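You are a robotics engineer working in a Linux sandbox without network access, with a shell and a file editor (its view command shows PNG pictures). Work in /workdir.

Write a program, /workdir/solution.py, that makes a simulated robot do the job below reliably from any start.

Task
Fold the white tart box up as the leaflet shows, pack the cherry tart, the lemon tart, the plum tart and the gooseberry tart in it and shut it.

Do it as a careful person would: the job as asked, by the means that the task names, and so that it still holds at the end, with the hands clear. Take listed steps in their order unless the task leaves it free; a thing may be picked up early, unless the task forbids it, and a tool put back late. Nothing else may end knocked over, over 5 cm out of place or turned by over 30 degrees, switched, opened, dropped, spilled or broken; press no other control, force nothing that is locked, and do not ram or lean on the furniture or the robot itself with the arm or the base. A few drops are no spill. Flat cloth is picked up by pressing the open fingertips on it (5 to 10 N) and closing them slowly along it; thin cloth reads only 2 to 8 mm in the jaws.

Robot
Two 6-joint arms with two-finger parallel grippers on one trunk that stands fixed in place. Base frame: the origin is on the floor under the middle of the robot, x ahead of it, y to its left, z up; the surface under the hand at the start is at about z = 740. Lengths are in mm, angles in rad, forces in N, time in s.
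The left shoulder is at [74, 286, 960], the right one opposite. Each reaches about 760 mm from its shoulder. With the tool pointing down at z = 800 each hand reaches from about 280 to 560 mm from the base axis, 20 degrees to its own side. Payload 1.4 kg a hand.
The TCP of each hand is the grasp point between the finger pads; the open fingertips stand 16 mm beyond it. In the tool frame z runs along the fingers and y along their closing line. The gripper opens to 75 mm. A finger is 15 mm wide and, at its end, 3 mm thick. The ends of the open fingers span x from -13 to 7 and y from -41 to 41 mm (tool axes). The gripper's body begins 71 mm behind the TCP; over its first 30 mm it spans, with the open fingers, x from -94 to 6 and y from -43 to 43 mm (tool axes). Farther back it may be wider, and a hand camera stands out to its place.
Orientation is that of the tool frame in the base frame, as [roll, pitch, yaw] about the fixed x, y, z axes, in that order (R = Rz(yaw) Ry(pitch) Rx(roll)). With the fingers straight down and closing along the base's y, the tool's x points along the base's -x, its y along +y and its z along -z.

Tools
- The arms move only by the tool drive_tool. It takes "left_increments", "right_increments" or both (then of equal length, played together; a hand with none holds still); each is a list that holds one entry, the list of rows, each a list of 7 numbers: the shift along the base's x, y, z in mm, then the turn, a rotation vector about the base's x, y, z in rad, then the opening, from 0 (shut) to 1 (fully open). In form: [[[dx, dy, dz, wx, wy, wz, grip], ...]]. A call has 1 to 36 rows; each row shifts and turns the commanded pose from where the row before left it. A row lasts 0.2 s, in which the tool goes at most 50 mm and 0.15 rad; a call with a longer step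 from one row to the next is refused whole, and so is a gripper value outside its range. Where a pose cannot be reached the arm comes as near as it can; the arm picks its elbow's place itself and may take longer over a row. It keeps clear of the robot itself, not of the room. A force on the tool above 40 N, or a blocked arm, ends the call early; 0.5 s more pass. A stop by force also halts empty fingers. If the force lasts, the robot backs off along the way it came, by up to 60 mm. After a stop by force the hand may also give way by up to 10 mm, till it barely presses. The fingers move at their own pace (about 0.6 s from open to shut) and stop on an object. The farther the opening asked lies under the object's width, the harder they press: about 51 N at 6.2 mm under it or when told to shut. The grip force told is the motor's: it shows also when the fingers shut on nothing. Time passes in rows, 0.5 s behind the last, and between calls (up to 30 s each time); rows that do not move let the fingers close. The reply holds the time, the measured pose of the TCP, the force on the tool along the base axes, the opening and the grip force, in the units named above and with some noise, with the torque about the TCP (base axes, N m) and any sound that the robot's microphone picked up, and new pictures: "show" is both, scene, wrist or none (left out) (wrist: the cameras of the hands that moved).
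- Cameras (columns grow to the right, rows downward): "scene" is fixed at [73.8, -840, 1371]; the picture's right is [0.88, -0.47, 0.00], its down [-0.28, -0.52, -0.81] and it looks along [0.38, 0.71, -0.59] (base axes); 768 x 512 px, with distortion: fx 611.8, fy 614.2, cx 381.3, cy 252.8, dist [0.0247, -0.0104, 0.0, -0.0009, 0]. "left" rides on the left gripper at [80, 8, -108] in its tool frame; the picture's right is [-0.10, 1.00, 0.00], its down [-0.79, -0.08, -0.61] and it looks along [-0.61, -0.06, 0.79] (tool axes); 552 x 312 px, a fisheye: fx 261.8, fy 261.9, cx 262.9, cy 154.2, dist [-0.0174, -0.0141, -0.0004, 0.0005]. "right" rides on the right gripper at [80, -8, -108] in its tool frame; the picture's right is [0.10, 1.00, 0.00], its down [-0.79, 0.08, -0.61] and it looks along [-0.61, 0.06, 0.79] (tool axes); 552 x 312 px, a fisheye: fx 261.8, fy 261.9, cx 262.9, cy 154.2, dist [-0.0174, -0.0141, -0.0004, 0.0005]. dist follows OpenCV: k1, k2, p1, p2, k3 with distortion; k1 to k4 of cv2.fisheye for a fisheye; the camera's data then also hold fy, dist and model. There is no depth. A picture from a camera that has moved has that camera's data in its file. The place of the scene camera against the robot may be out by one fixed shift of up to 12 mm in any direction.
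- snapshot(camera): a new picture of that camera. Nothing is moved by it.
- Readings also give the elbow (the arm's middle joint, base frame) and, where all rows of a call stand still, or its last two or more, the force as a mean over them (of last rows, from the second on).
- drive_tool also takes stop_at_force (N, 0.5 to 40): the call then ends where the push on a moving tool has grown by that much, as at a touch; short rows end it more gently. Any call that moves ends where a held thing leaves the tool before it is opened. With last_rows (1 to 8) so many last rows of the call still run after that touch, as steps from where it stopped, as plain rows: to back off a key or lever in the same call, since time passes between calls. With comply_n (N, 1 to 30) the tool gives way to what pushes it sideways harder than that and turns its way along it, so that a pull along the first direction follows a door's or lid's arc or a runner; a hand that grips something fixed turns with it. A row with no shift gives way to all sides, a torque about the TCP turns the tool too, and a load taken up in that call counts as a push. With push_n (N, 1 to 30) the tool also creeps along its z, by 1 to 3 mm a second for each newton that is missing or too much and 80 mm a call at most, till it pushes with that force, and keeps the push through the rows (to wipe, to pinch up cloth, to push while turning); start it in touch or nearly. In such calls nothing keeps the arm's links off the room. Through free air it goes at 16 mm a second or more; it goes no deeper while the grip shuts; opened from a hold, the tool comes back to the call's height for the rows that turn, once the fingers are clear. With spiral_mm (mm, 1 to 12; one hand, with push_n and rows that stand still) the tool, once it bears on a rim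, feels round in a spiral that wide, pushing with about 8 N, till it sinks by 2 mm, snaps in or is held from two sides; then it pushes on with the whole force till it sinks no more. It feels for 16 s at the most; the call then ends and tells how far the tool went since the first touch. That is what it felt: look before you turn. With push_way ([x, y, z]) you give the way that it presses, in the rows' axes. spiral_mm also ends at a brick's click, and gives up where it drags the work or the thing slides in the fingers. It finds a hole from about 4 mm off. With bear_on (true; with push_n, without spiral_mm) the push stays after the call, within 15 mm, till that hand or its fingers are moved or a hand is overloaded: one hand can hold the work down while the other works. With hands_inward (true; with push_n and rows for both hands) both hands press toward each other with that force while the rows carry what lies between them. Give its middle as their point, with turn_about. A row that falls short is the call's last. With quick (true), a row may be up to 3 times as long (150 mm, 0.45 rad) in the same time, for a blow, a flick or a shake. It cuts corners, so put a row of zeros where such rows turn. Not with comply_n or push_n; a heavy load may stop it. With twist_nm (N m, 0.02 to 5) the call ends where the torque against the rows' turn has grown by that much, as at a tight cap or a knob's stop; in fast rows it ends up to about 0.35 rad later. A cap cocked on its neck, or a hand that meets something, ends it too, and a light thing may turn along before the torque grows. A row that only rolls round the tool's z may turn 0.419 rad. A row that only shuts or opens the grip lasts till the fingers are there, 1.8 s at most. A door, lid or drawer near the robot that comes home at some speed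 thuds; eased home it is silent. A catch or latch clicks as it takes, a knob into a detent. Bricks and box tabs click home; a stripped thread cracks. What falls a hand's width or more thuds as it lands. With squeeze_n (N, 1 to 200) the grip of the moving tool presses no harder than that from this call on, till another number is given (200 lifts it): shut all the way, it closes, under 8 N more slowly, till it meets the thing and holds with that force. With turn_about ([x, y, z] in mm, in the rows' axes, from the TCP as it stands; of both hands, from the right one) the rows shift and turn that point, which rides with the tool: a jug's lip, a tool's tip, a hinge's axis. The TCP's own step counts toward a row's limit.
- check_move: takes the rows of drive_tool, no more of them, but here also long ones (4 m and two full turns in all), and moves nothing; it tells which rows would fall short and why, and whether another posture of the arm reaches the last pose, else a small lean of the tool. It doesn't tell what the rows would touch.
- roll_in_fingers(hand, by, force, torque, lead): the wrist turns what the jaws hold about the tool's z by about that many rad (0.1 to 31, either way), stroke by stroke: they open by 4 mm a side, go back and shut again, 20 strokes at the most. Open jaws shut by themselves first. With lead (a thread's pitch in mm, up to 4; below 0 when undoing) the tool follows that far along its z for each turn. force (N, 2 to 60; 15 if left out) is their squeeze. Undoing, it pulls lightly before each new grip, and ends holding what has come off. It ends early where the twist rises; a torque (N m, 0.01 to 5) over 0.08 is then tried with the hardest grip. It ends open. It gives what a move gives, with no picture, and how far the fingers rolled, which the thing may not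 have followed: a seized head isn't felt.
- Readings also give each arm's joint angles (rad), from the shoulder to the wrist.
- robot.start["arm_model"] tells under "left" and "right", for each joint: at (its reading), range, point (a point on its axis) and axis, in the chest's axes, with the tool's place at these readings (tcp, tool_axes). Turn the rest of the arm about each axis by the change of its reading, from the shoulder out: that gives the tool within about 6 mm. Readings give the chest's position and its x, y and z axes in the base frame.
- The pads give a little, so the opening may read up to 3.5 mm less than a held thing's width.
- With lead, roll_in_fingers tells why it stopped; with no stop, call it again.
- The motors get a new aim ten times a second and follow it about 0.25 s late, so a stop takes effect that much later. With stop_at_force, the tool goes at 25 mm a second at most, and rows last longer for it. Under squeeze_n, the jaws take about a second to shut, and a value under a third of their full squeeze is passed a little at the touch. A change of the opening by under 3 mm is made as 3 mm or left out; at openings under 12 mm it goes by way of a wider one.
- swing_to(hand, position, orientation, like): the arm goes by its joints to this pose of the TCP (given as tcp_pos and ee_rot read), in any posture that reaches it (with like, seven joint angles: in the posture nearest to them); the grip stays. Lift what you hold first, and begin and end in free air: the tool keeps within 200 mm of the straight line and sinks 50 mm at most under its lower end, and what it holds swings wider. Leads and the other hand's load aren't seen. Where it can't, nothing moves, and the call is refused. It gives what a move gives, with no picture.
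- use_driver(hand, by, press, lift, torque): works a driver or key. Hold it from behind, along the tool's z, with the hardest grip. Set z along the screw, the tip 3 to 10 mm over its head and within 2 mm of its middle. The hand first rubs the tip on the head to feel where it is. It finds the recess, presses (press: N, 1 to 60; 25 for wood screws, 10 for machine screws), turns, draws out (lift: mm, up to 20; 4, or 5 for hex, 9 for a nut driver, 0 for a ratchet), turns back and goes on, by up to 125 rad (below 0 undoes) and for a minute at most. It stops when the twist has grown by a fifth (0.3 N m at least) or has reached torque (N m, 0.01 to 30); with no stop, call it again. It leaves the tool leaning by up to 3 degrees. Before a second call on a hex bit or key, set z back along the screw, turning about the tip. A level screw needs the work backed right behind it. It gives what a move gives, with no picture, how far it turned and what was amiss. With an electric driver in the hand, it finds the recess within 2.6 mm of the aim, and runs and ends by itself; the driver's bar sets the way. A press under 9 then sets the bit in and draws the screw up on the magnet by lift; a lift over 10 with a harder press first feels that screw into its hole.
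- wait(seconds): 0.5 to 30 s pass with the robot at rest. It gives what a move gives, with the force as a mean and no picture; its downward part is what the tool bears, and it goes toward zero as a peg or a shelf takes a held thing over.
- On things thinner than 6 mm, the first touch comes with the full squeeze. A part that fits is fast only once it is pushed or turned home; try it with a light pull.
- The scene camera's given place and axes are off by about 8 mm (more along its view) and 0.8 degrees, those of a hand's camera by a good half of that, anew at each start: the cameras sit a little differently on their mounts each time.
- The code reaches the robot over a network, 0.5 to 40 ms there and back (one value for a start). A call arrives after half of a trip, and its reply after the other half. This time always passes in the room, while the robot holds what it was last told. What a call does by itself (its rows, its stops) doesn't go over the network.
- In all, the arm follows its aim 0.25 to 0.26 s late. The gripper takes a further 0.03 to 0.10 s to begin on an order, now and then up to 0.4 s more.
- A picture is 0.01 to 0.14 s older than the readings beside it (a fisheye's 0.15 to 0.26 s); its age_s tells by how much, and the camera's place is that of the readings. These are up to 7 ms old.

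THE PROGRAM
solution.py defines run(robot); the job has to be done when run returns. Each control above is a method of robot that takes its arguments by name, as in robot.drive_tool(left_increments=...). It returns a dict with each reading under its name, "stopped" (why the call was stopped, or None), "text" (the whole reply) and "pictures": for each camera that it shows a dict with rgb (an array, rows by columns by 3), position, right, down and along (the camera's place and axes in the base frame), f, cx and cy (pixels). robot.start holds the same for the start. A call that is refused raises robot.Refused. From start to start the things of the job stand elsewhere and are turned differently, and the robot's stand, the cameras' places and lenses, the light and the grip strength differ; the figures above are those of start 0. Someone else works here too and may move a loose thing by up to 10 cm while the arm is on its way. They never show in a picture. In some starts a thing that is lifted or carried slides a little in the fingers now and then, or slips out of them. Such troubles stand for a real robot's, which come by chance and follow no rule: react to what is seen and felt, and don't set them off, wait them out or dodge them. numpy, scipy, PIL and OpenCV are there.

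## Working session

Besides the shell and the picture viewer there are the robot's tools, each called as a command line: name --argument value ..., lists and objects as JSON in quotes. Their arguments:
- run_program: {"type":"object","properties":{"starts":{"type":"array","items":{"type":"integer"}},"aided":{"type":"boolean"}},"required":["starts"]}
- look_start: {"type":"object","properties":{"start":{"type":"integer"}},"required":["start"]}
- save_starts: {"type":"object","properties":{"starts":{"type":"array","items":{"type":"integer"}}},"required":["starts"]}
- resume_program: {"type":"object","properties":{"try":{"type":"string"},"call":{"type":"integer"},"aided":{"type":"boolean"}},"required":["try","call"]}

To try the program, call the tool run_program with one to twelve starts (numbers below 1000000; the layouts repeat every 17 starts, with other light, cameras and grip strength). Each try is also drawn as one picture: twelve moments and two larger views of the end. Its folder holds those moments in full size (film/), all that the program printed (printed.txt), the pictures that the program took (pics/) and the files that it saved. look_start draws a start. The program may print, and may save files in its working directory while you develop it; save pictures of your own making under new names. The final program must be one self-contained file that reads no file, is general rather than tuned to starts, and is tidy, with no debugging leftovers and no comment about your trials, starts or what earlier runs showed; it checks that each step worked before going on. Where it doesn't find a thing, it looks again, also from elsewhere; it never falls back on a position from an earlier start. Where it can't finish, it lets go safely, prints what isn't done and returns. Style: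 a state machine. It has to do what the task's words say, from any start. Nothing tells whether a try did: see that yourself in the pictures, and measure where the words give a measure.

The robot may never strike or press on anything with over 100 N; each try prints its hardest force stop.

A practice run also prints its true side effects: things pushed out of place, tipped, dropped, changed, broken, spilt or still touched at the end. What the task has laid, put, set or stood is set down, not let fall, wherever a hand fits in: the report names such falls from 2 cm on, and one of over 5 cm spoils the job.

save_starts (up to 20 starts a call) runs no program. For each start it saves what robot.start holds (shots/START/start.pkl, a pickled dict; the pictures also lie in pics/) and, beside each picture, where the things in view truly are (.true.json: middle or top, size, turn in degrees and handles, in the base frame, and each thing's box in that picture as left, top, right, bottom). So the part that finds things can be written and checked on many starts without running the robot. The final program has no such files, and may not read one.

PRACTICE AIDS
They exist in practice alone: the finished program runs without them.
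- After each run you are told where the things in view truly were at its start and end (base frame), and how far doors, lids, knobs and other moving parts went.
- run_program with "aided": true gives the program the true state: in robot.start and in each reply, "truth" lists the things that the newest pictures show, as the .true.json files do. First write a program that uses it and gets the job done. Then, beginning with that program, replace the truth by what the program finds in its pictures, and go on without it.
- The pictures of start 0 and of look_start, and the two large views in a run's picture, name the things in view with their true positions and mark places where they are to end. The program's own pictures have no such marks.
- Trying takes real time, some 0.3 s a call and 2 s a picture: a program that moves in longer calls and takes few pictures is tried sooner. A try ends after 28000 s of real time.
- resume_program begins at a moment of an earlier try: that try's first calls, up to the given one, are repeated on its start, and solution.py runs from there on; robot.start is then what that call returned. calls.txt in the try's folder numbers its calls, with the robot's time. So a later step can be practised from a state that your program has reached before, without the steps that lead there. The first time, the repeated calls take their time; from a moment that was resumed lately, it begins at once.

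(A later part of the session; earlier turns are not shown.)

resume_program --try "075_start14" --call 642 --aided true

```text
start 14: the program ran to its end; ended at 1560 s after 58 calls; force stops 0; side effects: none; picture: runs/076_start14/film.png
truly, at the start (base frame, mm): white tart box middle [415.0, 49.0, 741.0], turned 170.0 degrees; cherry tart middle [439.0, 442.0, 750.0], turned 147.0 degrees; white tart box inside top [414.0, 47.0, 743.0], turned 170.0 degrees; lemon tart middle [543.0, 374.0, 750.0], turned -117.0 degrees; plum tart middle [332.0, -359.0, 750.0], turned -134.0 degrees; gooseberry tart middle [640.0, -308.0, 750.0], turned 64.0 degrees; white tart box right front ear middle [330.0, 179.0, 741.0], turned to -0.0 degrees (shut 90.0, open 0.0); white tart box wall top middle [440.0, 187.0, 741.0], turned to -0.0 degrees (shut 90.0, open 0.0); white tart box front wall middle [435.0, 159.0, 741.0], turned to -0.0 degrees (shut 90.0, open 0.0); white tart box inner wall middle [445.0, 215.0, 741.0], turned to -0.0 degrees (shut 90.0, open 0.0); white tart box right lid wing middle [279.0, -153.0, 741.0], turned to 0.0 degrees (shut 90.0, open 0.0); white tart box right side middle [309.0, 68.0, 741.0], turned to -0.0 degrees (shut 90.0, open 0.0); white tart box right back ear middle [289.0, -42.0, 741.0], turned to 0.0 degrees (shut 90.0, open 0.0); white tart box lid middle [375.0, -167.0, 741.0], turned to 0.0 degrees (shut 90.0, open 0.0); white tart box back wall middle [394.0, -62.0, 741.0], turned to -0.0 degrees (shut 90.0, open 0.0); white tart box lid flap middle [356.0, -268.0, 741.0], turned to 0.0 degrees (shut 90.0, open 0.0)
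truly, at the end (base frame, mm): white tart box middle [394.0, 84.0, 742.0], turned 166.0 degrees; cherry tart middle [439.0, 442.0, 750.0], turned 147.0 degrees; white tart box inside top [394.0, 83.0, 743.0], turned 166.0 degrees; lemon tart middle [543.0, 374.0, 750.0], turned -117.0 degrees; plum tart middle [332.0, -359.0, 750.0], turned -134.0 degrees; gooseberry tart middle [640.0, -308.0, 750.0], turned 64.0 degrees; white tart box wall top middle [414.0, 165.0, 793.0], turned to 80.9 degrees (shut 90.0, open 0.0); white tart box front wall middle [415.0, 169.0, 767.0], turned to 89.5 degrees (shut 90.0, open 0.0); white tart box inner wall middle [413.0, 162.0, 768.0], turned to 98.2 degrees (shut 90.0, open 0.0); white tart box right lid wing middle [318.0, 100.0, 792.0], turned to 87.4 degrees (shut 90.0, open 0.0); white tart box right side middle [314.0, 104.0, 767.0], turned to 88.8 degrees (shut 90.0, open 0.0); white tart box lid middle [392.0, 74.0, 810.0], turned to 81.0 degrees (shut 90.0, open 0.0); white tart box left lid wing middle [469.0, 63.0, 792.0], turned to 87.5 degrees (shut 90.0, open 0.0); white tart box left side middle [474.0, 65.0, 767.0], turned to 88.9 degrees (shut 90.0, open 0.0); white tart box right back ear middle [322.0, 16.0, 768.0], turned to 89.3 degrees (shut 90.0, open 0.0)
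truly, parts that move: white tart box right front ear turns from 90 (shut) to 0 (open) degrees: -0 at the start, -0 to -0 on the way, -0 at the end; white tart box wall top turns from 90 (shut) to 0 (open) degrees: -0 at the start, -0 to 81 on the way, 80.9 at the end; white tart box front wall turns from 90 (shut) to 0 (open) degrees: -0 at the start, -0 to 89.6 on the way, 89.5 at the end; white tart box inner wall turns from 90 (shut) to 0 (open) degrees: -0 at the start, -0 to 98.9 on the way, 98.2 at the end; white tart box right lid wing turns from 90 (shut) to 0 (open) degrees: 0 at the start, 0 to 148 on the way, 87.4 at the end; white tart box right side turns from 90 (shut) to 0 (open) degrees: -0 at the start, -0 to 88.8 on the way, 88.8 at the end; white tart box right back ear turns from 90 (shut) to 0 (open) degrees: 0 at the start, 0 to 90.1 on the way, 89.3 at the end; white tart box lid turns from 90 (shut) to 0 (open) degrees: 0 at the start, -5.2 to 83.3 on the way, 81 at the end
pair 27 ('left', 90, -25, 0) ('right', 20)
  #646 q0.74 ba -99/44
[-1.  -1.8 -1.2] [-0.   1.8 -0.9] w75 g0 #655  [387, 48] y-15 ba=90 li=29
[-1.1  0.  -0.5] [-0.3  0.9 -1.1] w75 g0 #657  [387, 49] y-15 ba=90 li=42
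[-1.6  1.4  2.4] [-0.3  0.7 -1.5] w75 g0 #659  [387, 49] y-15 ba=90 li=54 fl=58
[-0.9  3.   3.4] [-0.7  0.  -1. ] w75 g0 #661  [387, 50] y-15 ba=90 li=61 fl=58
[0.2 1.3 2.7] [-1.1 -0.1  0. ] w75 g0 #664  [387, 51] y-15 ba=90 li=66 fl=58
#672  [388, 57] y-15 est [386, 42] y-15.5 ba=90/44 li=62/18 fl=58/59
  #672 q0.74 li 62/18
[-2.3 -1.6  0.5] [-2.1 -2.5 -4. ] w57/57 #674  [389, 59] y-15 ba=90 li=68 fl=59
[-1.9 -1.6  0.4] [-2.  -1.1 -2. ] w47/47 #676  [386, 48] y-15 ba=90 li=71 fl=72
[-1.8 -1.3  1.2] [-1.6  0.4 -1.9] w34/34 #678  [386, 48] y-15 ba=86 li=73 fl=104
[-1.8 -1.3  1.2] [-1.   1.1  0.4] w34/34 #680  [386, 48] y-15 ba=86 li=80 fl=103
[-1.1 -0.6  2.5] [-1.3  0.1  1.9] w34/36 #682  [386, 48] y-15 ba=87 li=83 fl=96
[-2.8 -0.3  1.3] [ 1.5 -0.4  2.3] w54/55 #684  [389, 66] y-14 ba=87 li=83 fl=92
[-2.7 -0.1  2.2] [ 0.3  8.1 -4.1] w69/69 #686  [392, 73] y-14 ba=87 li=82 fl=93
[-3.1 -0.7  1.5] [ -0.4   9.2 -27.1] w71/71 #688  [393, 74] y-14 ba=87 li=82 fl=97
#692  [394, 82] y-14 est [386, 42] y-15.5 ba=86/44 li=81/18 fl=92/59
#700  [394, 82] y-14 est [386, 42] y-15.5 ba=?/44 li=81/18 fl=92/59
```

```bash
cd /workdir; wc -l w/src/*.py w/*.py; cat solution.py; cat w/src/a_arm.py
```

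```text
   214 w/src/a_arm.py
   461 w/src/b_see.py
   104 w/src/c_move.py
   350 w/src/d_plan.py
   319 w/src/e_job.py
    51 w/base.py
     3 w/build.py
   113 w/dev.py
     3 w/dr.py
    24 w/dry.py
    41 w/dry2.py
    10 w/f2.py
    26 w/feas.py
    31 w/fitc.py
    34 w/fitc2.py
    29 w/fitc3.py
    17 w/fm.py
    15 w/fr.py
    24 w/geo.py
    90 w/harness.py
    24 w/kin.py
    15 w/mont.py
    45 w/ops.py
    89 w/ops2.py
  1448 w/sol.py
    12 w/t1.py
     6 w/t10.py
     9 w/t11.py
    13 w/t12.py
    11 w/t13.py
    17 w/t14.py
    12 w/t15.py
    14 w/t16.py
    20 w/t17.py
    17 w/t18.py
    17 w/t2.py
    24 w/t3.py
    26 w/t4.py
    29 w/t5.py
     8 w/t6.py
    20 w/t7.py
     5 w/t8.py
    15 w/t9.py
    17 w/top.py
   144 w/vis.py
  4016 total
import sys; sys.path.insert(0,'/workdir/w')
from harness import *
def run(robot):
    j,tap=load('075',642,robot); Tap.strict=False; box=j.box; Tap.mute=('NBE','FBE','FS','FFE','NFE','NS','fr','ri','in','NW','FW')
    box.expect('back',44,2); box.expect('lid',18,2)
    j.shut(); tap.peek(box); j.park('right'); j.park('left'); tap.wait(seconds=30); tap.peek(box); save(j,tap)
"""Folds the white tart box, packs the four tarts in it and shuts it.

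Lengths are in mm, forces in N, joint angles in rad; tool and fold angles are in degrees.
"""
import copy
import itertools
from collections import namedtuple

import cv2
import numpy as np
from scipy.spatial.distance import cdist
from scipy.spatial.transform import Rotation

X, Y, Z = np.eye(3)
TABLE = 740.0
HANDS = ('left', 'right')


class Trouble(Exception):
    """The job cannot go on."""


# ---------------------------------------------------------------- geometry

def vec(*v):
    return np.array(v, float)


def unit(v):
    return v / (np.linalg.norm(v, axis=-1, keepdims=True) + 1e-12)


def sin(deg):
    return np.sin(np.radians(deg))


def cos(deg):
    return np.cos(np.radians(deg))


def rot(w):
    return cv2.Rodrigues(np.array(w, float))[0]


def turn(axis, deg):
    return rot(axis * np.radians(deg))


def rotvec(R):
    return Rotation.from_matrix(R).as_rotvec()


def ori(yaw=0, pitch=0, roll=0):
    """Tool axes: fingers down and camera toward -x at zero; pitch leans the hand to the camera's side."""
    return turn(Z, yaw) @ turn(X, roll) @ turn(Y, 180 - pitch)


def other(hand):
    return HANDS[hand == 'left']


# ---------------------------------------------------------------- the arms

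JOINTS = [0, 1, 3, 4, 5, 6]
SERVO = vec(80, 80, 80, 10, 10, 10) * 1000
FLEX = vec(0.05, 0.05, 0.12, 0.07, 0.07, 0.1) / SERVO
FRICTION = vec(3.5, 12, 7.5, 6.5, 7.5, 5.5) / 1000
LEVER = vec(1.5, 2, 1.5, 1, 1, 0.5)
SHOULDER, UPPER, FORE, WRIST, ELBOW_SET = 20.0, 264.0, 252.24, 74.0, 0.2402
WRIST_IN_TOOL = vec(-44.05, 0, -166.3)
OPEN = 75.0
TIP = vec(0, 0, 16)
PALM = vec(-94, 0, -62)

# Spheres that wrap a hand and forearm: link, centre, radius, and the way they ride with the fingers.
HULL = np.array(
    [(0, x, s * y, z, r, s * ride) for s in (-1, 1) for x, y, z, r, ride in (
        (-3, 2, 10, 7, 1), (-7, 6, -18, 11, 1), (-5, 14, -46, 12, 1), (-35, 8, -42, 12, 1),
        (-90, 25, -62, 7, -1), (2, 33, -76, 6, 1), (-50, 44, -86, 8, 0), (-92, 33, -82, 9, 0))]
    + [(0, -44, 0, -100, 28, 0), (0, -43, 0, -159, 32, 0), (0, 88, 0, -124, 15, 0), (0, 40, 0, -125, 9, 0),
       (1, 72, 0, 0, 32, 0), (1, 13, 0, 4, 31, 0), (2, 0, 8, 8, 48, 0), (2, 0, 70, 50, 31, 0),
       (3, 0, 9, -14, 49, 0), (3, 0, 0, -95, 32, 0), (3, 0, 0, -170, 30, 0)])
HULL_LINK, HULL_RADIUS = HULL[:, 0].astype(int), HULL[:, 4]

Way = namedtuple('Way', 'at R opening force point', defaults=(np.zeros(3), TIP))
Way.__doc__ = 'The tool with axes R, its own spot `point` at `at`, exerting `force` there.'


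class Arm:
    """One arm: its kinematics, what is known of its errors, and what it was last told."""

    def __init__(self, name, start):
        self.name = name
        self.side = 1 if name == 'left' else -1
        self.root = vec(60, 300 * self.side, 960)
        self.limits = np.array(start['arm_model'][name]['range'])[JOINTS]
        self.errors = np.zeros(18)
        self.read(start)
        self.let_go()

    def read(self, reply):
        self.q = np.array(reply[self.name + '_joint angles'])[JOINTS]
        self.tcp = np.array(reply[self.name + '_tcp_pos'])
        self.axes = Rotation.from_euler('xyz', reply[self.name + '_ee_rot']).as_matrix()
        self.opening = reply[self.name + '_opening']

    def let_go(self):
        """Takes the present readings as the command, as the robot does after a stop."""
        self.command = self.tcp, self.axes
        self.aim = self.q.copy()
        self.lead = np.zeros(6)
        self.torque = np.zeros(6)
        self.force = np.zeros(3)
        self.asked = min(self.opening, OPEN)

    @property
    def offset(self):
        return self.errors[:6] + self.errors[6:12]

    def true_joints(self):
        return self.q + self.offset - FLEX * self.torque

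    def forward(self, q):
        """The TCP, the tool's axes, and a point on and the direction of each joint's axis."""
        s = self.side
        out = vec(np.cos(q[0]), -s * np.sin(q[0]), 0)
        across = vec(-out[1], out[0], 0)
        link = lambda a: np.sin(a) * out + np.cos(a) * Z
        shoulder = self.root + SHOULDER * out
        elbow = shoulder + UPPER * link(q[1])
        cuff = elbow + FORE * link(q[1] + q[2] - ELBOW_SET)
        lean = q[1] + q[2] + q[3]
        wrist = cuff + WRIST * link(lean)
        n = link(lean + np.pi / 2)
        z = np.sin(q[4]) * link(lean) - s * np.cos(q[4]) * across
        m = np.cos(q[4]) * s * link(lean) + np.sin(q[4]) * across
        c6, s6 = np.cos(q[5]), s * np.sin(q[5])
        R = np.array([c6 * n - s6 * m, s6 * n + c6 * m, z]).T
        return (wrist - R @ WRIST_IN_TOOL, R, np.array([self.root, shoulder, elbow, cuff, wrist, wrist]),
                np.array([-s * Z, across, across, across, -s * n, -s * z]))

    def inverse(self, tcp, R):
        """The joint angles for a pose, and the reach that is left over."""
        s = self.side
        w = tcp + R @ WRIST_IN_TOOL - self.root
        a = np.arctan2(w[1], w[0])
        out, across, z = vec(np.cos(a), np.sin(a), 0), vec(-np.sin(a), np.cos(a), 0), R[:, 2]
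        lean = np.arctan2(z @ out, z[2]) % (2 * np.pi)
        n = np.cos(lean) * out - np.sin(lean) * Z
        r, h = w @ out - SHOULDER - WRIST * np.sin(lean), w[2] - WRIST * np.cos(lean)
        d = np.hypot(r, h)
        bend = np.arccos(np.clip((d * d - UPPER ** 2 - FORE ** 2) / (2 * UPPER * FORE), -1, 1))
        up = np.arctan2(r, h) - np.arctan2(FORE * np.sin(bend), UPPER + FORE * np.cos(bend))
        q = vec(-s * a, up, bend + ELBOW_SET, lean - up - bend - ELBOW_SET,
                np.arccos(np.clip(-s * z @ across, -1, 1)), s * np.arctan2(n @ R[:, 1], n @ R[:, 0]))
        return q, UPPER + FORE - d

    def solve(self, way):
        """True joint angles and joint torques for a way point, and how far it is from being out of reach."""
        q, spare = self.inverse(way.at - way.R @ way.point, way.R)
        torque = np.zeros(6)
        if np.any(way.force):
            _, _, points, axes = self.forward(q)
            torque = np.cross(axes, way.at - points) @ way.force
        told = q - self.offset + (FLEX + 1 / SERVO) * torque
        low, high = np.minimum(told, q - self.offset + 0.03), np.maximum(told, q - self.offset - 0.03)
        room = min((low - self.limits[:, 0]).min(), (self.limits[:, 1] - high).min(), low[2] - ELBOW_SET - 0.2)
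        return q, torque, min(200 * room + min(spare, 0), 100 * (0.52 - np.linalg.norm(torque / SERVO * LEVER)))

    def links(self, q):
        """Origins and axes of the tool, the wrist, the cuff and the forearm."""
        tcp, R, points, axes = self.forward(q)
        pairs = ((self.side * axes[4], R[:, 2]), (axes[3], unit(points[4] - points[3])),
                 (axes[3], unit(points[3] - points[2])))
        return points[[0, 4, 3, 3]] + np.outer([1, 0, 0, 0], tcp - points[0]), \
            np.array([R] + [np.array([x, np.cross(z, x), z]).T for x, z in pairs])

    def hull(self, q, opening):
        origins, frames = self.links(q)
        centres = HULL[:, 1:4] + np.outer(HULL[:, 5], Y) * opening / 2
        return origins[HULL_LINK] + np.einsum('nij,nj->ni', frames[HULL_LINK], centres)

    def here(self, point=TIP):
        """The way point that the arm is holding."""
        tcp, R = self.forward(self.aim + self.offset)[:2]
        return Way(tcp + R @ point, R, self.asked, self.force, point)

    def shortfall(self, way):
        """How far the tool is from a way point, and the further force that would take it there."""
        tcp, R, points, axes = self.forward(self.true_joints())
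        miss = way.at - tcp - R @ way.point
        J = np.cross(axes, way.at - points)
        return miss, np.linalg.solve(J.T @ (J * (FLEX + 1 / SERVO)[:, None]), miss)

    def row(self, way):
        """The drive row that takes the arm on to a way point, with friction and give allowed for."""
        q, self.torque, _ = self.solve(way)
        aim = q - self.offset
        self.lead = np.clip(self.lead + 8 * (aim - self.aim), -FRICTION, FRICTION)
        self.aim, self.force, self.asked = aim, way.force, way.opening
        tcp, R = self.forward(aim + self.lead + (FLEX + 1 / SERVO) * self.torque)[:2]
        row = [*(tcp - self.command[0]), *rotvec(R @ self.command[1].T), np.clip(way.opening / OPEN, 0, 1)]
        self.command = tcp, R
        return np.array(row)

    def correct(self):
        """Makes up for what the joints fell short of their aim in free air; gives the miss at the fingertips."""
        miss = self.aim - self.q
        wrong = np.abs(miss) > 0.0015
        overshot = np.where(miss * self.lead < 0, 0.4 * miss.clip(-0.008, 0.008), 0)
        self.command = self.forward(self.aim + self.lead - (miss - overshot) * wrong)[:2]
        self.lead = np.where(wrong, np.sign(miss) * FRICTION, self.lead)
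        (a, A), (b, B) = self.forward(self.aim)[:2], self.forward(self.q)[:2]
        return np.linalg.norm(a - b + (A - B) @ TIP)
```

```bash
cd /workdir; cat w/src/b_see.py
```

```text
# ---------------------------------------------------------------- the carton

CARD = 3.0


def mirrored(half):
    return half + [(-u, v) for u, v in half[::-1]]


def blank():
    """Each panel's parent, the way it points from its crease, and its outline in the flat blank.

    The carton's frame has its origin in the middle of the floor, u across it and v toward the front wall.
    """
    panels = {
        'floor': (None, (0, 0), mirrored([(81.5, -84.8), (81.5, 88.2)])),
        'front': ('floor', (0, 1), mirrored([(81, 88.2), (81, 139.2)])),
        'rim': ('front', (0, 1), mirrored([(80, 139.2), (80, 146.3)])),
        'inner': ('rim', (0, 1), mirrored([(79.5, 146.3), (77, 196.5), (61.5, 196.5), (60, 199.6),
                                           (29.5, 199.6), (28, 196.5)])),
        'back': ('floor', (0, -1), mirrored([(81, -84.8), (81, -135.8)])),
        'lid': ('back', (0, -1), mirrored([(77.5, -135.8), (77.5, -298.8)])),
        'flap': ('lid', (0, -1), mirrored([(73, -298.8), (61.3, -342.3)]))}
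    for name, s in (('near', -1), ('far', 1)):
        side = name + ' side'
        for part, parent, out, outline in (
                (' side', 'floor', (s, 0), [(81.5, 85), (133.6, 85), (133.6, -81.3), (81.5, -81.3)]),
                (' front ear', side, (0, 1), [(84, 85), (84, 145.5), (122.3, 145.5), (132, 126), (132, 85)]),
                (' back ear', side, (0, -1), [(84, -81.3), (84, -139.3), (122, -139.3), (131.7, -119), (131.7, -81.3)]),
                (' wing', 'lid', (s, 0), [(77.5, -292), (121.3, -275.3), (121.3, -189), (110, -168), (101, -156.5),
                                          (92, -147.5), (84, -143.3), (77.5, -141.5)])):
            panels[name + part] = parent, out, [(s * u, v) for u, v in outline]
    return panels


class Panel:
    def __init__(self, name, parent, out, outline):
        self.name, self.index, self.parent = name, INDEX[name], INDEX.get(parent)
        self.outline = np.c_[outline, np.zeros(len(outline))]
        self.out = vec(*out, 0)
        self.hinge = self.outline[0]
        self.axis = np.cross(self.out, Z)
        self.length = ((self.outline - self.hinge) @ self.out).max()
        self.chain = {self.index} | (PANELS[parent].chain if parent else set())

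    def holds(self, spots):
        a = self.outline[:, None]
        b = np.roll(a, -1, 0)
        u, v = spots[:, 0], spots[:, 1]
        cut = a[..., 0] + (v - a[..., 1]) * (b[..., 0] - a[..., 0]) / (b[..., 1] - a[..., 1] + 1e-12)
        return (((a[..., 1] > v) != (b[..., 1] > v)) & (u < cut)).sum(0) % 2 == 1


INDEX = {name: i for i, name in enumerate(blank())}
PANELS = {}
for _name, _spec in blank().items():
    PANELS[_name] = Panel(_name, *_spec)
FOLDS = list(PANELS.values())[1:]
MOVES = np.array([[i in p.chain for i in range(len(PANELS))] for p in PANELS.values()], float)
CUT, CREASE, SLOT = range(3)


def panel_frames(angles):
    """Turn and shift that take each panel from the flat blank to its place at these fold angles."""
    R, t = np.tile(np.eye(3), (len(PANELS), 1, 1)), np.tile(Z * CARD / 2, (len(PANELS), 1))
    for p in FOLDS:
        R[p.index] = R[p.parent] @ turn(p.axis, angles[p.index])
        t[p.index] = t[p.parent] + (R[p.parent] - R[p.index]) @ p.hinge
    return R, t


def edge_marks(step=7.0):
    """Spots along all cuts, creases and slots: panel, kind, place, direction and outward normal."""
    marks = [(0, SLOT, s * u, 82, 0, *X, *Y) for s in (-1, 1) for u in range(33, 58, 6)]
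    for p in PANELS.values():
        ends = np.roll(p.outline, -1, 0)
        sense = np.sign(np.cross(p.outline, ends)[:, 2].sum())
        for a, b in zip(p.outline, ends):
            n = round(np.linalg.norm(b - a) / step)
            for x in (a + (b - a) * (k + 0.5) / n for k in range(n)):
                if not any(c.parent == p.index and abs((x - c.hinge) @ c.out) < 0.1
                           and (x - c.outline[0]) @ (x - c.outline[-1]) < 0 for c in FOLDS):
                    creased = p.parent is not None and abs((x - p.hinge) @ p.out) < 0.1
                    marks.append((p.index, CREASE if creased else CUT, *x, *unit(b - a),
                                  *np.cross(unit(b - a), Z) * sense))
    marks = np.array(marks)
    return marks[:, 0].astype(int), marks[:, 1].astype(int), marks[:, 2:5], marks[:, 5:8], marks[:, 8:]


OWNER, KIND, SPOT, ALONG, OUTWARD = edge_marks()
PARENT = np.array([p.parent or 0 for p in PANELS.values()])[OWNER]


def first_hit(frames, eye, spots):
    """For rays from the eye through the spots: the panel met first (or -1), and how far on, the spot being at 1."""
    depth, who = np.full(len(spots), np.inf), np.full(len(spots), -1)
    for p, R, t in zip(PANELS.values(), *frames):
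        e, d = (eye - t) @ R, (spots - eye) @ R
        k = (np.sign(e[2]) * CARD / 2 - e[2]) / np.where(np.abs(d[:, 2]) < 1e-9, 1e-9, d[:, 2])
        hit = (k > 0) & (k < depth) & p.holds(e + k[:, None] * d)
        depth[hit], who[hit] = k[hit], p.index
    return who, depth


# ---------------------------------------------------------------- pictures

OUTLINE, OVERLAP, GROOVE, BEND, RAW = range(5)
EDGE_NOISE = vec(0.6, 1.2, 1.0, 1.5, 0.8)
FINGER_ENDS = np.array([vec(6, -40, 17), vec(6, 40, 17)])
Edges = namedtuple('Edges', 'mark spot look place across pixel normal worth')


class View:
    """A picture from a hand's fisheye camera; `spheres` wrap the arms, in the camera's frame."""

    def __init__(self, picture, spheres):
        self.rgb = picture['rgb']
        self.focal, self.centre = vec(picture['f'], picture['fy']), vec(picture['cx'], picture['cy'])
        self.dist = picture['dist']
        log = np.log(cv2.GaussianBlur(self.rgb.astype(np.float32), (0, 0), 0.7) + 4)
        lum, warm = log.mean(2), log[..., 0] - log[..., 2]
        bright = lum > np.percentile(lum, 88)
        lum, warm = lum - np.median(lum[bright]), warm - np.percentile(warm[bright], 30)
        self.light, self.blue = np.exp(lum), np.exp(lum - warm / 2)
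        self.card = np.clip((0.52 - warm) / 0.25, 0, 1) * np.clip((lum + 1.35) / 0.3, 0, 1)
        rays = self.rays(np.dstack(np.meshgrid(np.arange(lum.shape[1]), np.arange(lum.shape[0]))))
        covered = lambda more: (rays @ spheres[:, :3].T > np.sqrt(
            ((spheres[:, :3] ** 2).sum(1) - (spheres[:, 3] + more) ** 2).clip(0))).any(2)
        dark = (lum < -0.6) & (warm < 0.3) & covered(14) | (lum < -1.35) & (warm < 0.3) | covered(-3)
        dark = cv2.morphologyEx(np.uint8(dark), cv2.MORPH_OPEN, np.ones((5, 5)))
        self.hidden = np.float32(cv2.dilate(dark, np.ones((7, 7))))

    def spread(self, angle):
        k, a = self.dist, np.minimum(angle * angle, 2.6)
        return 1 + a * (k[0] + a * (k[1] + a * (k[2] + a * k[3])))

    def project(self, c):
        r = np.hypot(c[..., 0], c[..., 1]) + 1e-9
        angle = np.arctan2(r, c[..., 2])
        return c[..., :2] * (angle * self.spread(angle) / r)[..., None] * self.focal + self.centre

    def rays(self, pixels):
        m = (pixels - self.centre) / self.focal
        angle = r = np.linalg.norm(m, axis=-1, keepdims=True) + 1e-9
        for _ in range(8):
            angle = r / self.spread(angle)
        return np.concatenate([m * np.sin(angle) / r, np.cos(angle)], -1)

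    @staticmethod
    def sample(image, pixels, outside=0):
        grid = np.float32(pixels).reshape(-1, pixels.shape[-2], 2)
        return cv2.remap(np.float32(image), grid, None, cv2.INTER_LINEAR,
                         borderValue=outside).reshape(pixels.shape[:-1])

    def finger_end(self, guess):
        """The pixel of a dark fingertip's end, if it stands against something light."""
        x0, y0 = int(guess[0]) - 30, int(guess[1]) - 32
        patch = cv2.resize(np.float32(self.rgb[y0:y0 + 75, x0:x0 + 60, 0]), None, fx=4, fy=4,
                           interpolation=cv2.INTER_CUBIC)
        dark = np.percentile(patch[-40:], 15)
        level = dark * 1.3 + 5
        for _ in range(2):
            mask = cv2.morphologyEx(np.uint8(patch < level), cv2.MORPH_OPEN, np.ones((5, 5)))
            count, labels, stats, _ = cv2.connectedComponentsWithStats(mask)
            k = 1 + np.argmax(stats[1:, 4]) if count > 1 else 0
            top = stats[k, 1]
            if top < 24:
                return None
            x = np.nonzero(labels[top:top + 8] == k)[1].mean()
            behind = np.median(patch[top - 20:top - 8, max(int(x) - 10, 0):int(x) + 10])
            level = (dark + behind) / 2
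        end = vec(x0 + (x + 0.5) / 4 - 0.5, y0 + top / 4 - 0.5)
        return end if behind > 2 * dark and self.card[int(end[1]) - 5, int(end[0])] > 0.7 else None

    def edges(self, R, eye, angles, in_picture=True):
        """The carton's edges that a camera with axes R at `eye` (both in the carton's frame) should show."""
        frames = panel_frames(angles)
        placed = lambda v: np.einsum('nij,nj->ni', frames[0][OWNER], v)
        dot = lambda a, b: (a * b).sum(1)
        along, outward, face = placed(ALONG), placed(OUTWARD), frames[0][OWNER][:, :, 2]
        place = placed(SPOT) + frames[1][OWNER]
        ray = unit(place - eye)
        across = unit(np.cross(along, ray))
        across *= np.sign(dot(across, outward))[:, None]
        inside = dot(ray, face) < 0
        inside &= (KIND != CREASE) | (dot(ray, frames[0][PARENT][:, :, 2]) < 0)
        corner = (KIND == CREASE) * np.tan(np.radians(angles[OWNER].clip(0, 100)) / 2)
        lip = np.where(inside, CARD / 2, -CARD / 2)[:, None] * (Z - corner[:, None] * OUTWARD)
        place = place + placed(lip)
        far = np.linalg.norm(place - eye, axis=1)
        depth = first_hit(frames, eye, place - 0.6 * outward)[1]
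        seen = (1 - depth) * far < 3 + CARD / np.maximum(np.abs(dot(ray, face)), 0.15)
        step = across * far[:, None] / self.focal[0]
        behind, depth = first_hit(frames, eye, place + 2 * step)
        free = (behind < 0) & (first_hit(frames, eye, place + 5 * step)[0] < 0)
        flat = (np.abs(angles[OWNER]) < 17) | (KIND == SLOT)
        raw = (KIND == CUT) & (-dot(ray, outward) * CARD * self.focal[0] / far > 1.2)
        over_table = place[:, 2] < -260 * ray[:, 2]
        look = np.select([free & over_table, free, raw, KIND == CUT, flat], [OUTLINE, OVERLAP, RAW, OVERLAP, GROOVE], BEND)
        seen &= free | (look != OVERLAP) | ((depth - 1) * far > 6) & (behind >= 0)
        seen &= (look != RAW) | ((depth - 1) * far > 5)
        seen &= np.abs(dot(ray, along)) < 0.95
        pixel = self.project((place - eye) @ R)
        tangent = self.project((place + along - eye) @ R) - pixel
        worth = np.minimum(np.linalg.norm(tangent, axis=1), 1) * np.where(np.abs(dot(ray, face)) < 0.12, 0.3, 1)
        normal = unit(tangent)[:, ::-1] * (-1, 1)
        normal *= np.sign(dot(self.project((place + across - eye) @ R) - pixel, normal))[:, None]
        if in_picture:
            seen &= self.sample(self.hidden, pixel, 1) < 0.5
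        return Edges(*(a[seen] for a in (np.arange(len(seen)), SPOT + lip, look, place, across, pixel, normal, worth)))

    def evidence(self, edges, reach):
        """Up to four offsets across each edge at which the picture shows such an edge, and how clearly."""
        line = edges.pixel[:, None] + np.arange(-reach - 4, reach + 5)[:, None] * edges.normal[:, None]
        aside = (edges.normal[:, ::-1] * (2, -2))[:, None]

        def profile(image, outside=0):
            values = sum(self.sample(image, line + j * aside, outside) for j in (-1, 0, 1)) / 3
            return lambda j: values[:, 4 + j:values.shape[1] - 4 + j]
        light, blue, card, hidden = profile(self.light), profile(self.blue), profile(self.card), profile(self.hidden, 1)
        level = np.maximum(light(-2), light(2)) + 1e-3
        drop = (light(-1) - light(1)) / level
        outline = ((blue(-1) - blue(1)) / (blue(-2) + 1e-3)).clip(0) * (card(-3) - card(3)).clip(0, 1) / 0.15
        overlap = np.maximum(np.abs(drop) * np.maximum(card(-3), card(3)) / 0.06, outline)
        groove = (np.minimum(light(-4), light(4)) - light(0)).clip(0) / level * np.minimum(card(-4), card(4)) / 0.05
        raw = drop.clip(0) * card(-3) / 0.15
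        sign = np.choose(edges.look[:, None], [outline, overlap, groove, np.maximum(overlap, groove), raw])
        sign *= hidden(0) < 0.1
        a, b, c = sign[:, :-2], sign[:, 1:-1], sign[:, 2:]
        peaks = np.where((b > a) & (b >= c), b, 0)
        best = np.argsort(-peaks, 1)[:, :4]
        a, b, c, peaks = (np.take_along_axis(x, best, 1) for x in (a, b, c, peaks))
        offset = best + 1 - reach + 0.5 * (a - c) / np.minimum(a - 2 * b + c, -1e-6)
        return offset.clip(-reach, reach), np.tanh(peaks) ** 2

    def fit(self, R0, eye0, angles0, spread, unsure=()):
        """Fits the camera's turn and shift and the fold angles, whose prior covariance is `spread`.

        Gives the change, the information that the picture holds, the edges and how well each was matched.
        """
        y, prior = np.zeros(len(spread)), np.linalg.inv(spread)
        for reach in (40, 20, 10, 6, 4):
            R, eye, angles = rot(y[:3]) @ R0, eye0 + y[3:6], angles0 + y[6:]
            edges = self.edges(R, eye, angles)
            if len(edges.mark) < 10:
                return 0 * y, 0 * prior, edges, np.zeros(len(edges.mark))
            offset, clarity = self.evidence(edges, reach)
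            clarity[MOVES[OWNER[edges.mark]][:, list(unsure)].any(1)] = 0
            slope = np.stack([((self.project((edges.place + d - eye) @ R) - edges.pixel) * edges.normal).sum(1)
                              for d in np.eye(3) / 10], 1) * 10
            J = np.c_[-np.cross(edges.place - eye, slope), -slope, MOVES[OWNER[edges.mark]]]
            J[:, 6] = 0
            for p, Rp, tp in zip(FOLDS, *(f[1:] for f in panel_frames(angles))):
                swing = np.cross(Rp @ p.axis, edges.place - Rp @ p.hinge - tp)
                J[:, 6 + p.index] *= np.radians((swing * slope).sum(1))
            step, doubt = np.zeros(len(y)), np.sqrt(np.einsum('ni,ij,nj->n', J, spread, J))
            for width in reach * vec(0.6, 0.45, 0.35, 0.25, 0.2):
                sigma = np.hypot(EDGE_NOISE[edges.look], np.minimum(width, doubt))
                miss = offset - (J @ step)[:, None]
                odds = clarity * np.exp(-0.5 * (miss / sigma[:, None]) ** 2)
                weight = odds.sum(1) / (odds.sum(1) + 0.08) / sigma ** 2 / 3
                miss = (odds * miss).sum(1) / (odds.sum(1) + 1e-9)
                info = J.T @ (J * weight[:, None])
                step = step + np.linalg.solve(info + prior, J.T @ (weight * miss) - prior @ (y + step))
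            y = y + step
        return y, info, edges, (clarity * (np.abs(offset - (J @ step)[:, None]) < 2)).max(1)


# ---------------------------------------------------------------- keeping track

ARM_DOUBT = np.r_[[0.04] * 6, [0.002] * 3, [0.004] * 3, [0.01] * 3, [4.5] * 3]
BOX, ANGLES = 36, 42
GOOD_FIT = 0.56


class Tracker:
    """A Kalman filter over the arms' errors, the carton's pose and its fold angles.

    An arm's errors are its joints' offsets, their play, and the turn and shift of its camera on the mount.
    """

    def __init__(self, arms, start):
        self.arms = arms
        self.origin, self.R = vec(420, 50, TABLE), np.eye(3)
        self.angles = np.zeros(len(PANELS))
        self.P = np.diag(np.r_[ARM_DOUBT, ARM_DOUBT, [1e-4] * 3, [0.3] * 3, [0.3] * len(PANELS)] ** 2)
        self.last_q = {h: arms[h].q for h in HANDS}
        self.fingers_seen = dict.fromkeys(HANDS, 0)
        self.mount = {}
        for h in HANDS:
            arm, p = arms[h], start['pictures'][h]
            axes = Rotation.from_matrix(np.array([p['right'], p['down'], p['along']]).T).as_matrix()
            self.mount[h] = arm.axes.T @ axes, arm.axes.T @ (p['position'] - arm.tcp)

    def __getitem__(self, name):
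        return self.angles[INDEX[name]]

    def at(self, *spot):
        return self.origin + self.R @ np.hstack(spot)

    def placed(self, name, spot, folds=()):
        """Where a spot of the flat blank lies, and how its panel is turned, with some folds set to other angles."""
        angles = self.angles.copy()
        for fold, angle in dict(folds).items():
            angles[INDEX[fold]] = angle
        R, t = (f[INDEX[name]] for f in panel_frames(angles))
        return self.at(R @ spot + t), self.R @ R

    def moved(self, shift, twist):
        """The carton as it would lie after a shift and a twist."""
        twin = copy.copy(self)
        twin.origin, twin.R = self.origin + shift, turn(Z, twist) @ self.R
        return twin

    def gap(self, spheres, skipped):
        """The least distance from a hand's hull to the panels that stand up."""
        least = np.inf
        local = (spheres - self.origin) @ self.R
        for p, R, t in zip(PANELS.values(), *panel_frames(self.angles)):
            if p.name not in skipped and (p.outline @ R[2] + t[2]).max() > 10:
                c = (local - t) @ R
                away = np.linalg.norm(c - c.clip(p.outline.min(0), p.outline.max(0)), axis=-1)
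                least = min(least, (away - HULL_RADIUS + 10 * (HULL[:, 5] != 0)).min())
        return least

    def expect(self, name, angle, doubt):
        i = ANGLES + INDEX[name]
        self.angles[INDEX[name]] = angle
        self.P[i] = self.P[:, i] = 0
        self.P[i, i] = doubt ** 2

    def loosen(self, shift=0.0, yaw=0.0, folds=0.0):
        self.P[BOX:, BOX:] += np.diag(np.r_[0, 0, np.radians(yaw), shift, shift, 0, [folds] * len(PANELS)] ** 2)

    def camera_in_tool(self, hand):
        (axes, eye), errors = self.mount[hand], self.arms[hand].errors
        return rot(errors[12:15]) @ axes, eye + errors[15:]

    def camera(self, hand):
        """The camera's axes and place in the base frame."""
        arm = self.arms[hand]
        tcp, R = arm.forward(arm.true_joints())[:2]
        axes, eye = self.camera_in_tool(hand)
        return R @ axes, tcp + R @ eye

    def local(self, hand):
        axes, eye = self.camera(hand)
        return self.R.T @ axes, self.R.T @ (eye - self.origin)

    def arms_from(self, hand):
        """The spheres that wrap both arms, as this hand's camera has them before it."""
        axes, eye = self.camera(hand)
        spheres = np.vstack([np.c_[(a.hull(a.true_joints(), a.opening) - eye) @ axes, HULL_RADIUS]
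                             for a in self.arms.values()])
        return spheres[np.linalg.norm(spheres[:, :3], axis=1) > spheres[:, 3] + 45]

    def correct(self, change):
        for k, h in enumerate(HANDS):
            self.arms[h].errors += change[18 * k:18 * k + 18]
        self.R = rot(change[BOX:BOX + 3]) @ self.R
        self.origin = self.origin + change[BOX + 3:ANGLES]
        self.angles = self.angles + change[ANGLES:]

    def forget_play(self, hand):
        """The play in the joints is drawn anew, the more so the farther the arm has gone."""
        arm, k = self.arms[hand], 18 * HANDS.index(hand)
        play = slice(k + 6, k + 12)
        keep = 0.97 * np.exp(-np.linalg.norm(arm.q - self.last_q[hand]) / 0.8)
        self.last_q[hand] = arm.q
        arm.errors[6:12] *= keep
        self.P[play] *= keep
        self.P[:, play] *= keep
        self.P[play, play] += (1 - keep ** 2) * np.diag(ARM_DOUBT[6:12] ** 2)

    def see_fingers(self, hand, view):
        """Ties the camera to the fingertips, where both show clearly."""
        if self.fingers_seen[hand] >= 3 or self.arms[hand].opening < OPEN - 1:
            return
        axes, eye = self.camera_in_tool(hand)
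        show = lambda d: view.project((FINGER_ENDS - eye - d[3:]) @ rot(d[:3]) @ axes).ravel()
        expected = show(np.zeros(6))
        ends = [view.finger_end(p) for p in expected.reshape(2, 2)]
        if any(e is None for e in ends):
            return
        H, k = np.zeros((4, len(self.P))), 18 * HANDS.index(hand)
        H[:, k + 12:k + 18] = np.array([show(d) - expected for d in np.eye(6) / 1000]).T * 1000
        miss, S = np.ravel(ends) - expected, H @ self.P @ H.T + np.eye(4) * 0.7 ** 2
        if miss @ np.linalg.solve(S, miss) < 16:
            gain = self.P @ H.T @ np.linalg.inv(S)
            self.correct(gain @ miss)
            self.P -= gain @ S @ gain.T
            self.fingers_seen[hand] += 1

    def sensitivity(self, hand):
        """How the camera's pose in the carton's frame, and the fold angles, follow from the state."""
        arm, k = self.arms[hand], 18 * HANDS.index(hand)
        _, R, points, axes = arm.forward(arm.true_joints())
        eye = self.camera(hand)[1]
        H = np.zeros((6 + len(PANELS), len(self.P)))
        H[:6, k:k + 6] = H[:6, k + 6:k + 12] = np.r_[axes.T, np.cross(axes, eye - points).T]
        H[:3, k + 12:k + 15] = H[3:6, k + 15:k + 18] = R
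        H[:6, BOX:ANGLES] = -np.eye(6)
        H[3:6, BOX:BOX + 3] = -np.cross(np.eye(3), eye - self.origin).T
        H[:3], H[3:6] = self.R.T @ H[:3], self.R.T @ H[3:6]
        H[6:, ANGLES:] = np.eye(len(PANELS))
        return H

    def scan(self, hand, view, ranges):
        """Tries each doubtful fold through its range of angles, and keeps the one that the picture bears out."""
        H = self.sensitivity(hand)
        R, eye = self.local(hand)
        y = view.fit(R, eye, self.angles, H @ self.P @ H.T, unsure=[INDEX[name] for name in ranges])[0]
        R, eye = rot(y[:3]) @ R, eye + y[3:6]
        for name, (low, high) in ranges.items():
            i, angles, scores = INDEX[name], self.angles + y[6:], {}
            for angles[i] in np.arange(low, high + 1, 3.0):
                edges = view.edges(R, eye, angles)
                offset, clarity = view.evidence(edges, 6)
                match = (clarity * np.exp(-0.5 * (offset / 2.5) ** 2)).max(1)
                scores[angles[i]] = np.where(edges.look == OUTLINE, match - 0.5, (match - 0.3) / 2).sum()
            self.expect(name, max(scores, key=scores.get), 3)
            self.scores = scores

    def see_carton(self, hand, view):
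        """Fits the carton to a picture and takes the fit in if it is good; gives the share of outline matched."""
        H = self.sensitivity(hand)
        S = H @ self.P @ H.T
        y, info, edges, matched = view.fit(*self.local(hand), self.angles, S)
        faint = (edges.look != OUTLINE) | (view.sample(view.card, edges.pixel + 4 * edges.normal) > 0.5)
        worth = edges.worth * np.where(faint, 0.5, 1) * (edges.look != GROOVE)
        ways = [worth * (np.abs(ALONG[edges.mark, k]) > 0.6) for k in (0, 1)]
        share = min((w @ matched + 1.2) / (w.sum() + 3) for w in ways)
        self.last = edges, matched, y, info
        if share > GOOD_FIT:
            gain = self.P @ H.T @ np.linalg.inv(S)
            self.correct(gain @ y)
            self.P -= gain @ (S - np.linalg.inv(np.linalg.inv(S) + info)) @ gain.T
            self.P = (self.P + self.P.T) / 2
        return share

    def search(self, views, reach, twist, step=10.0):
        """Moves the carton to where, within this reach and twist, its outline best parts light from dark."""
        shifts = np.arange(-reach, reach + 1, step)
        shifts = np.array([vec(u, v, 0) for u in shifts for v in shifts])
        twists = np.arange(-twist, twist + 1, 4.0)
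        score = np.zeros((len(twists), len(shifts)))
        for hand, view in views.items():
            R, eye = self.local(hand)
            edges = view.edges(R, eye, self.angles, in_picture=False)
            pick = np.flatnonzero(edges.look == OUTLINE)[::3]
            spots = np.r_[edges.place[pick] - 12 * edges.across[pick], edges.place[pick] + 12 * edges.across[pick]]
            lightness = cv2.blur((2 * view.card - 1) * (1 - view.hidden), (5, 5))
            for row, angle in zip(score, twists):
                seen = view.sample(lightness, view.project(((spots @ turn(Z, angle).T - eye) @ R)[None]
                                                           + (shifts @ R)[:, None]))
                row += np.minimum(seen[:, :len(pick)], -seen[:, len(pick):]).sum(1)
        i, j = np.unravel_index(np.argmax(score), score.shape)
        self.origin, self.R = self.at(shifts[j]), self.R @ turn(Z, twists[i])
        self.loosen(shift=10, yaw=3)
```

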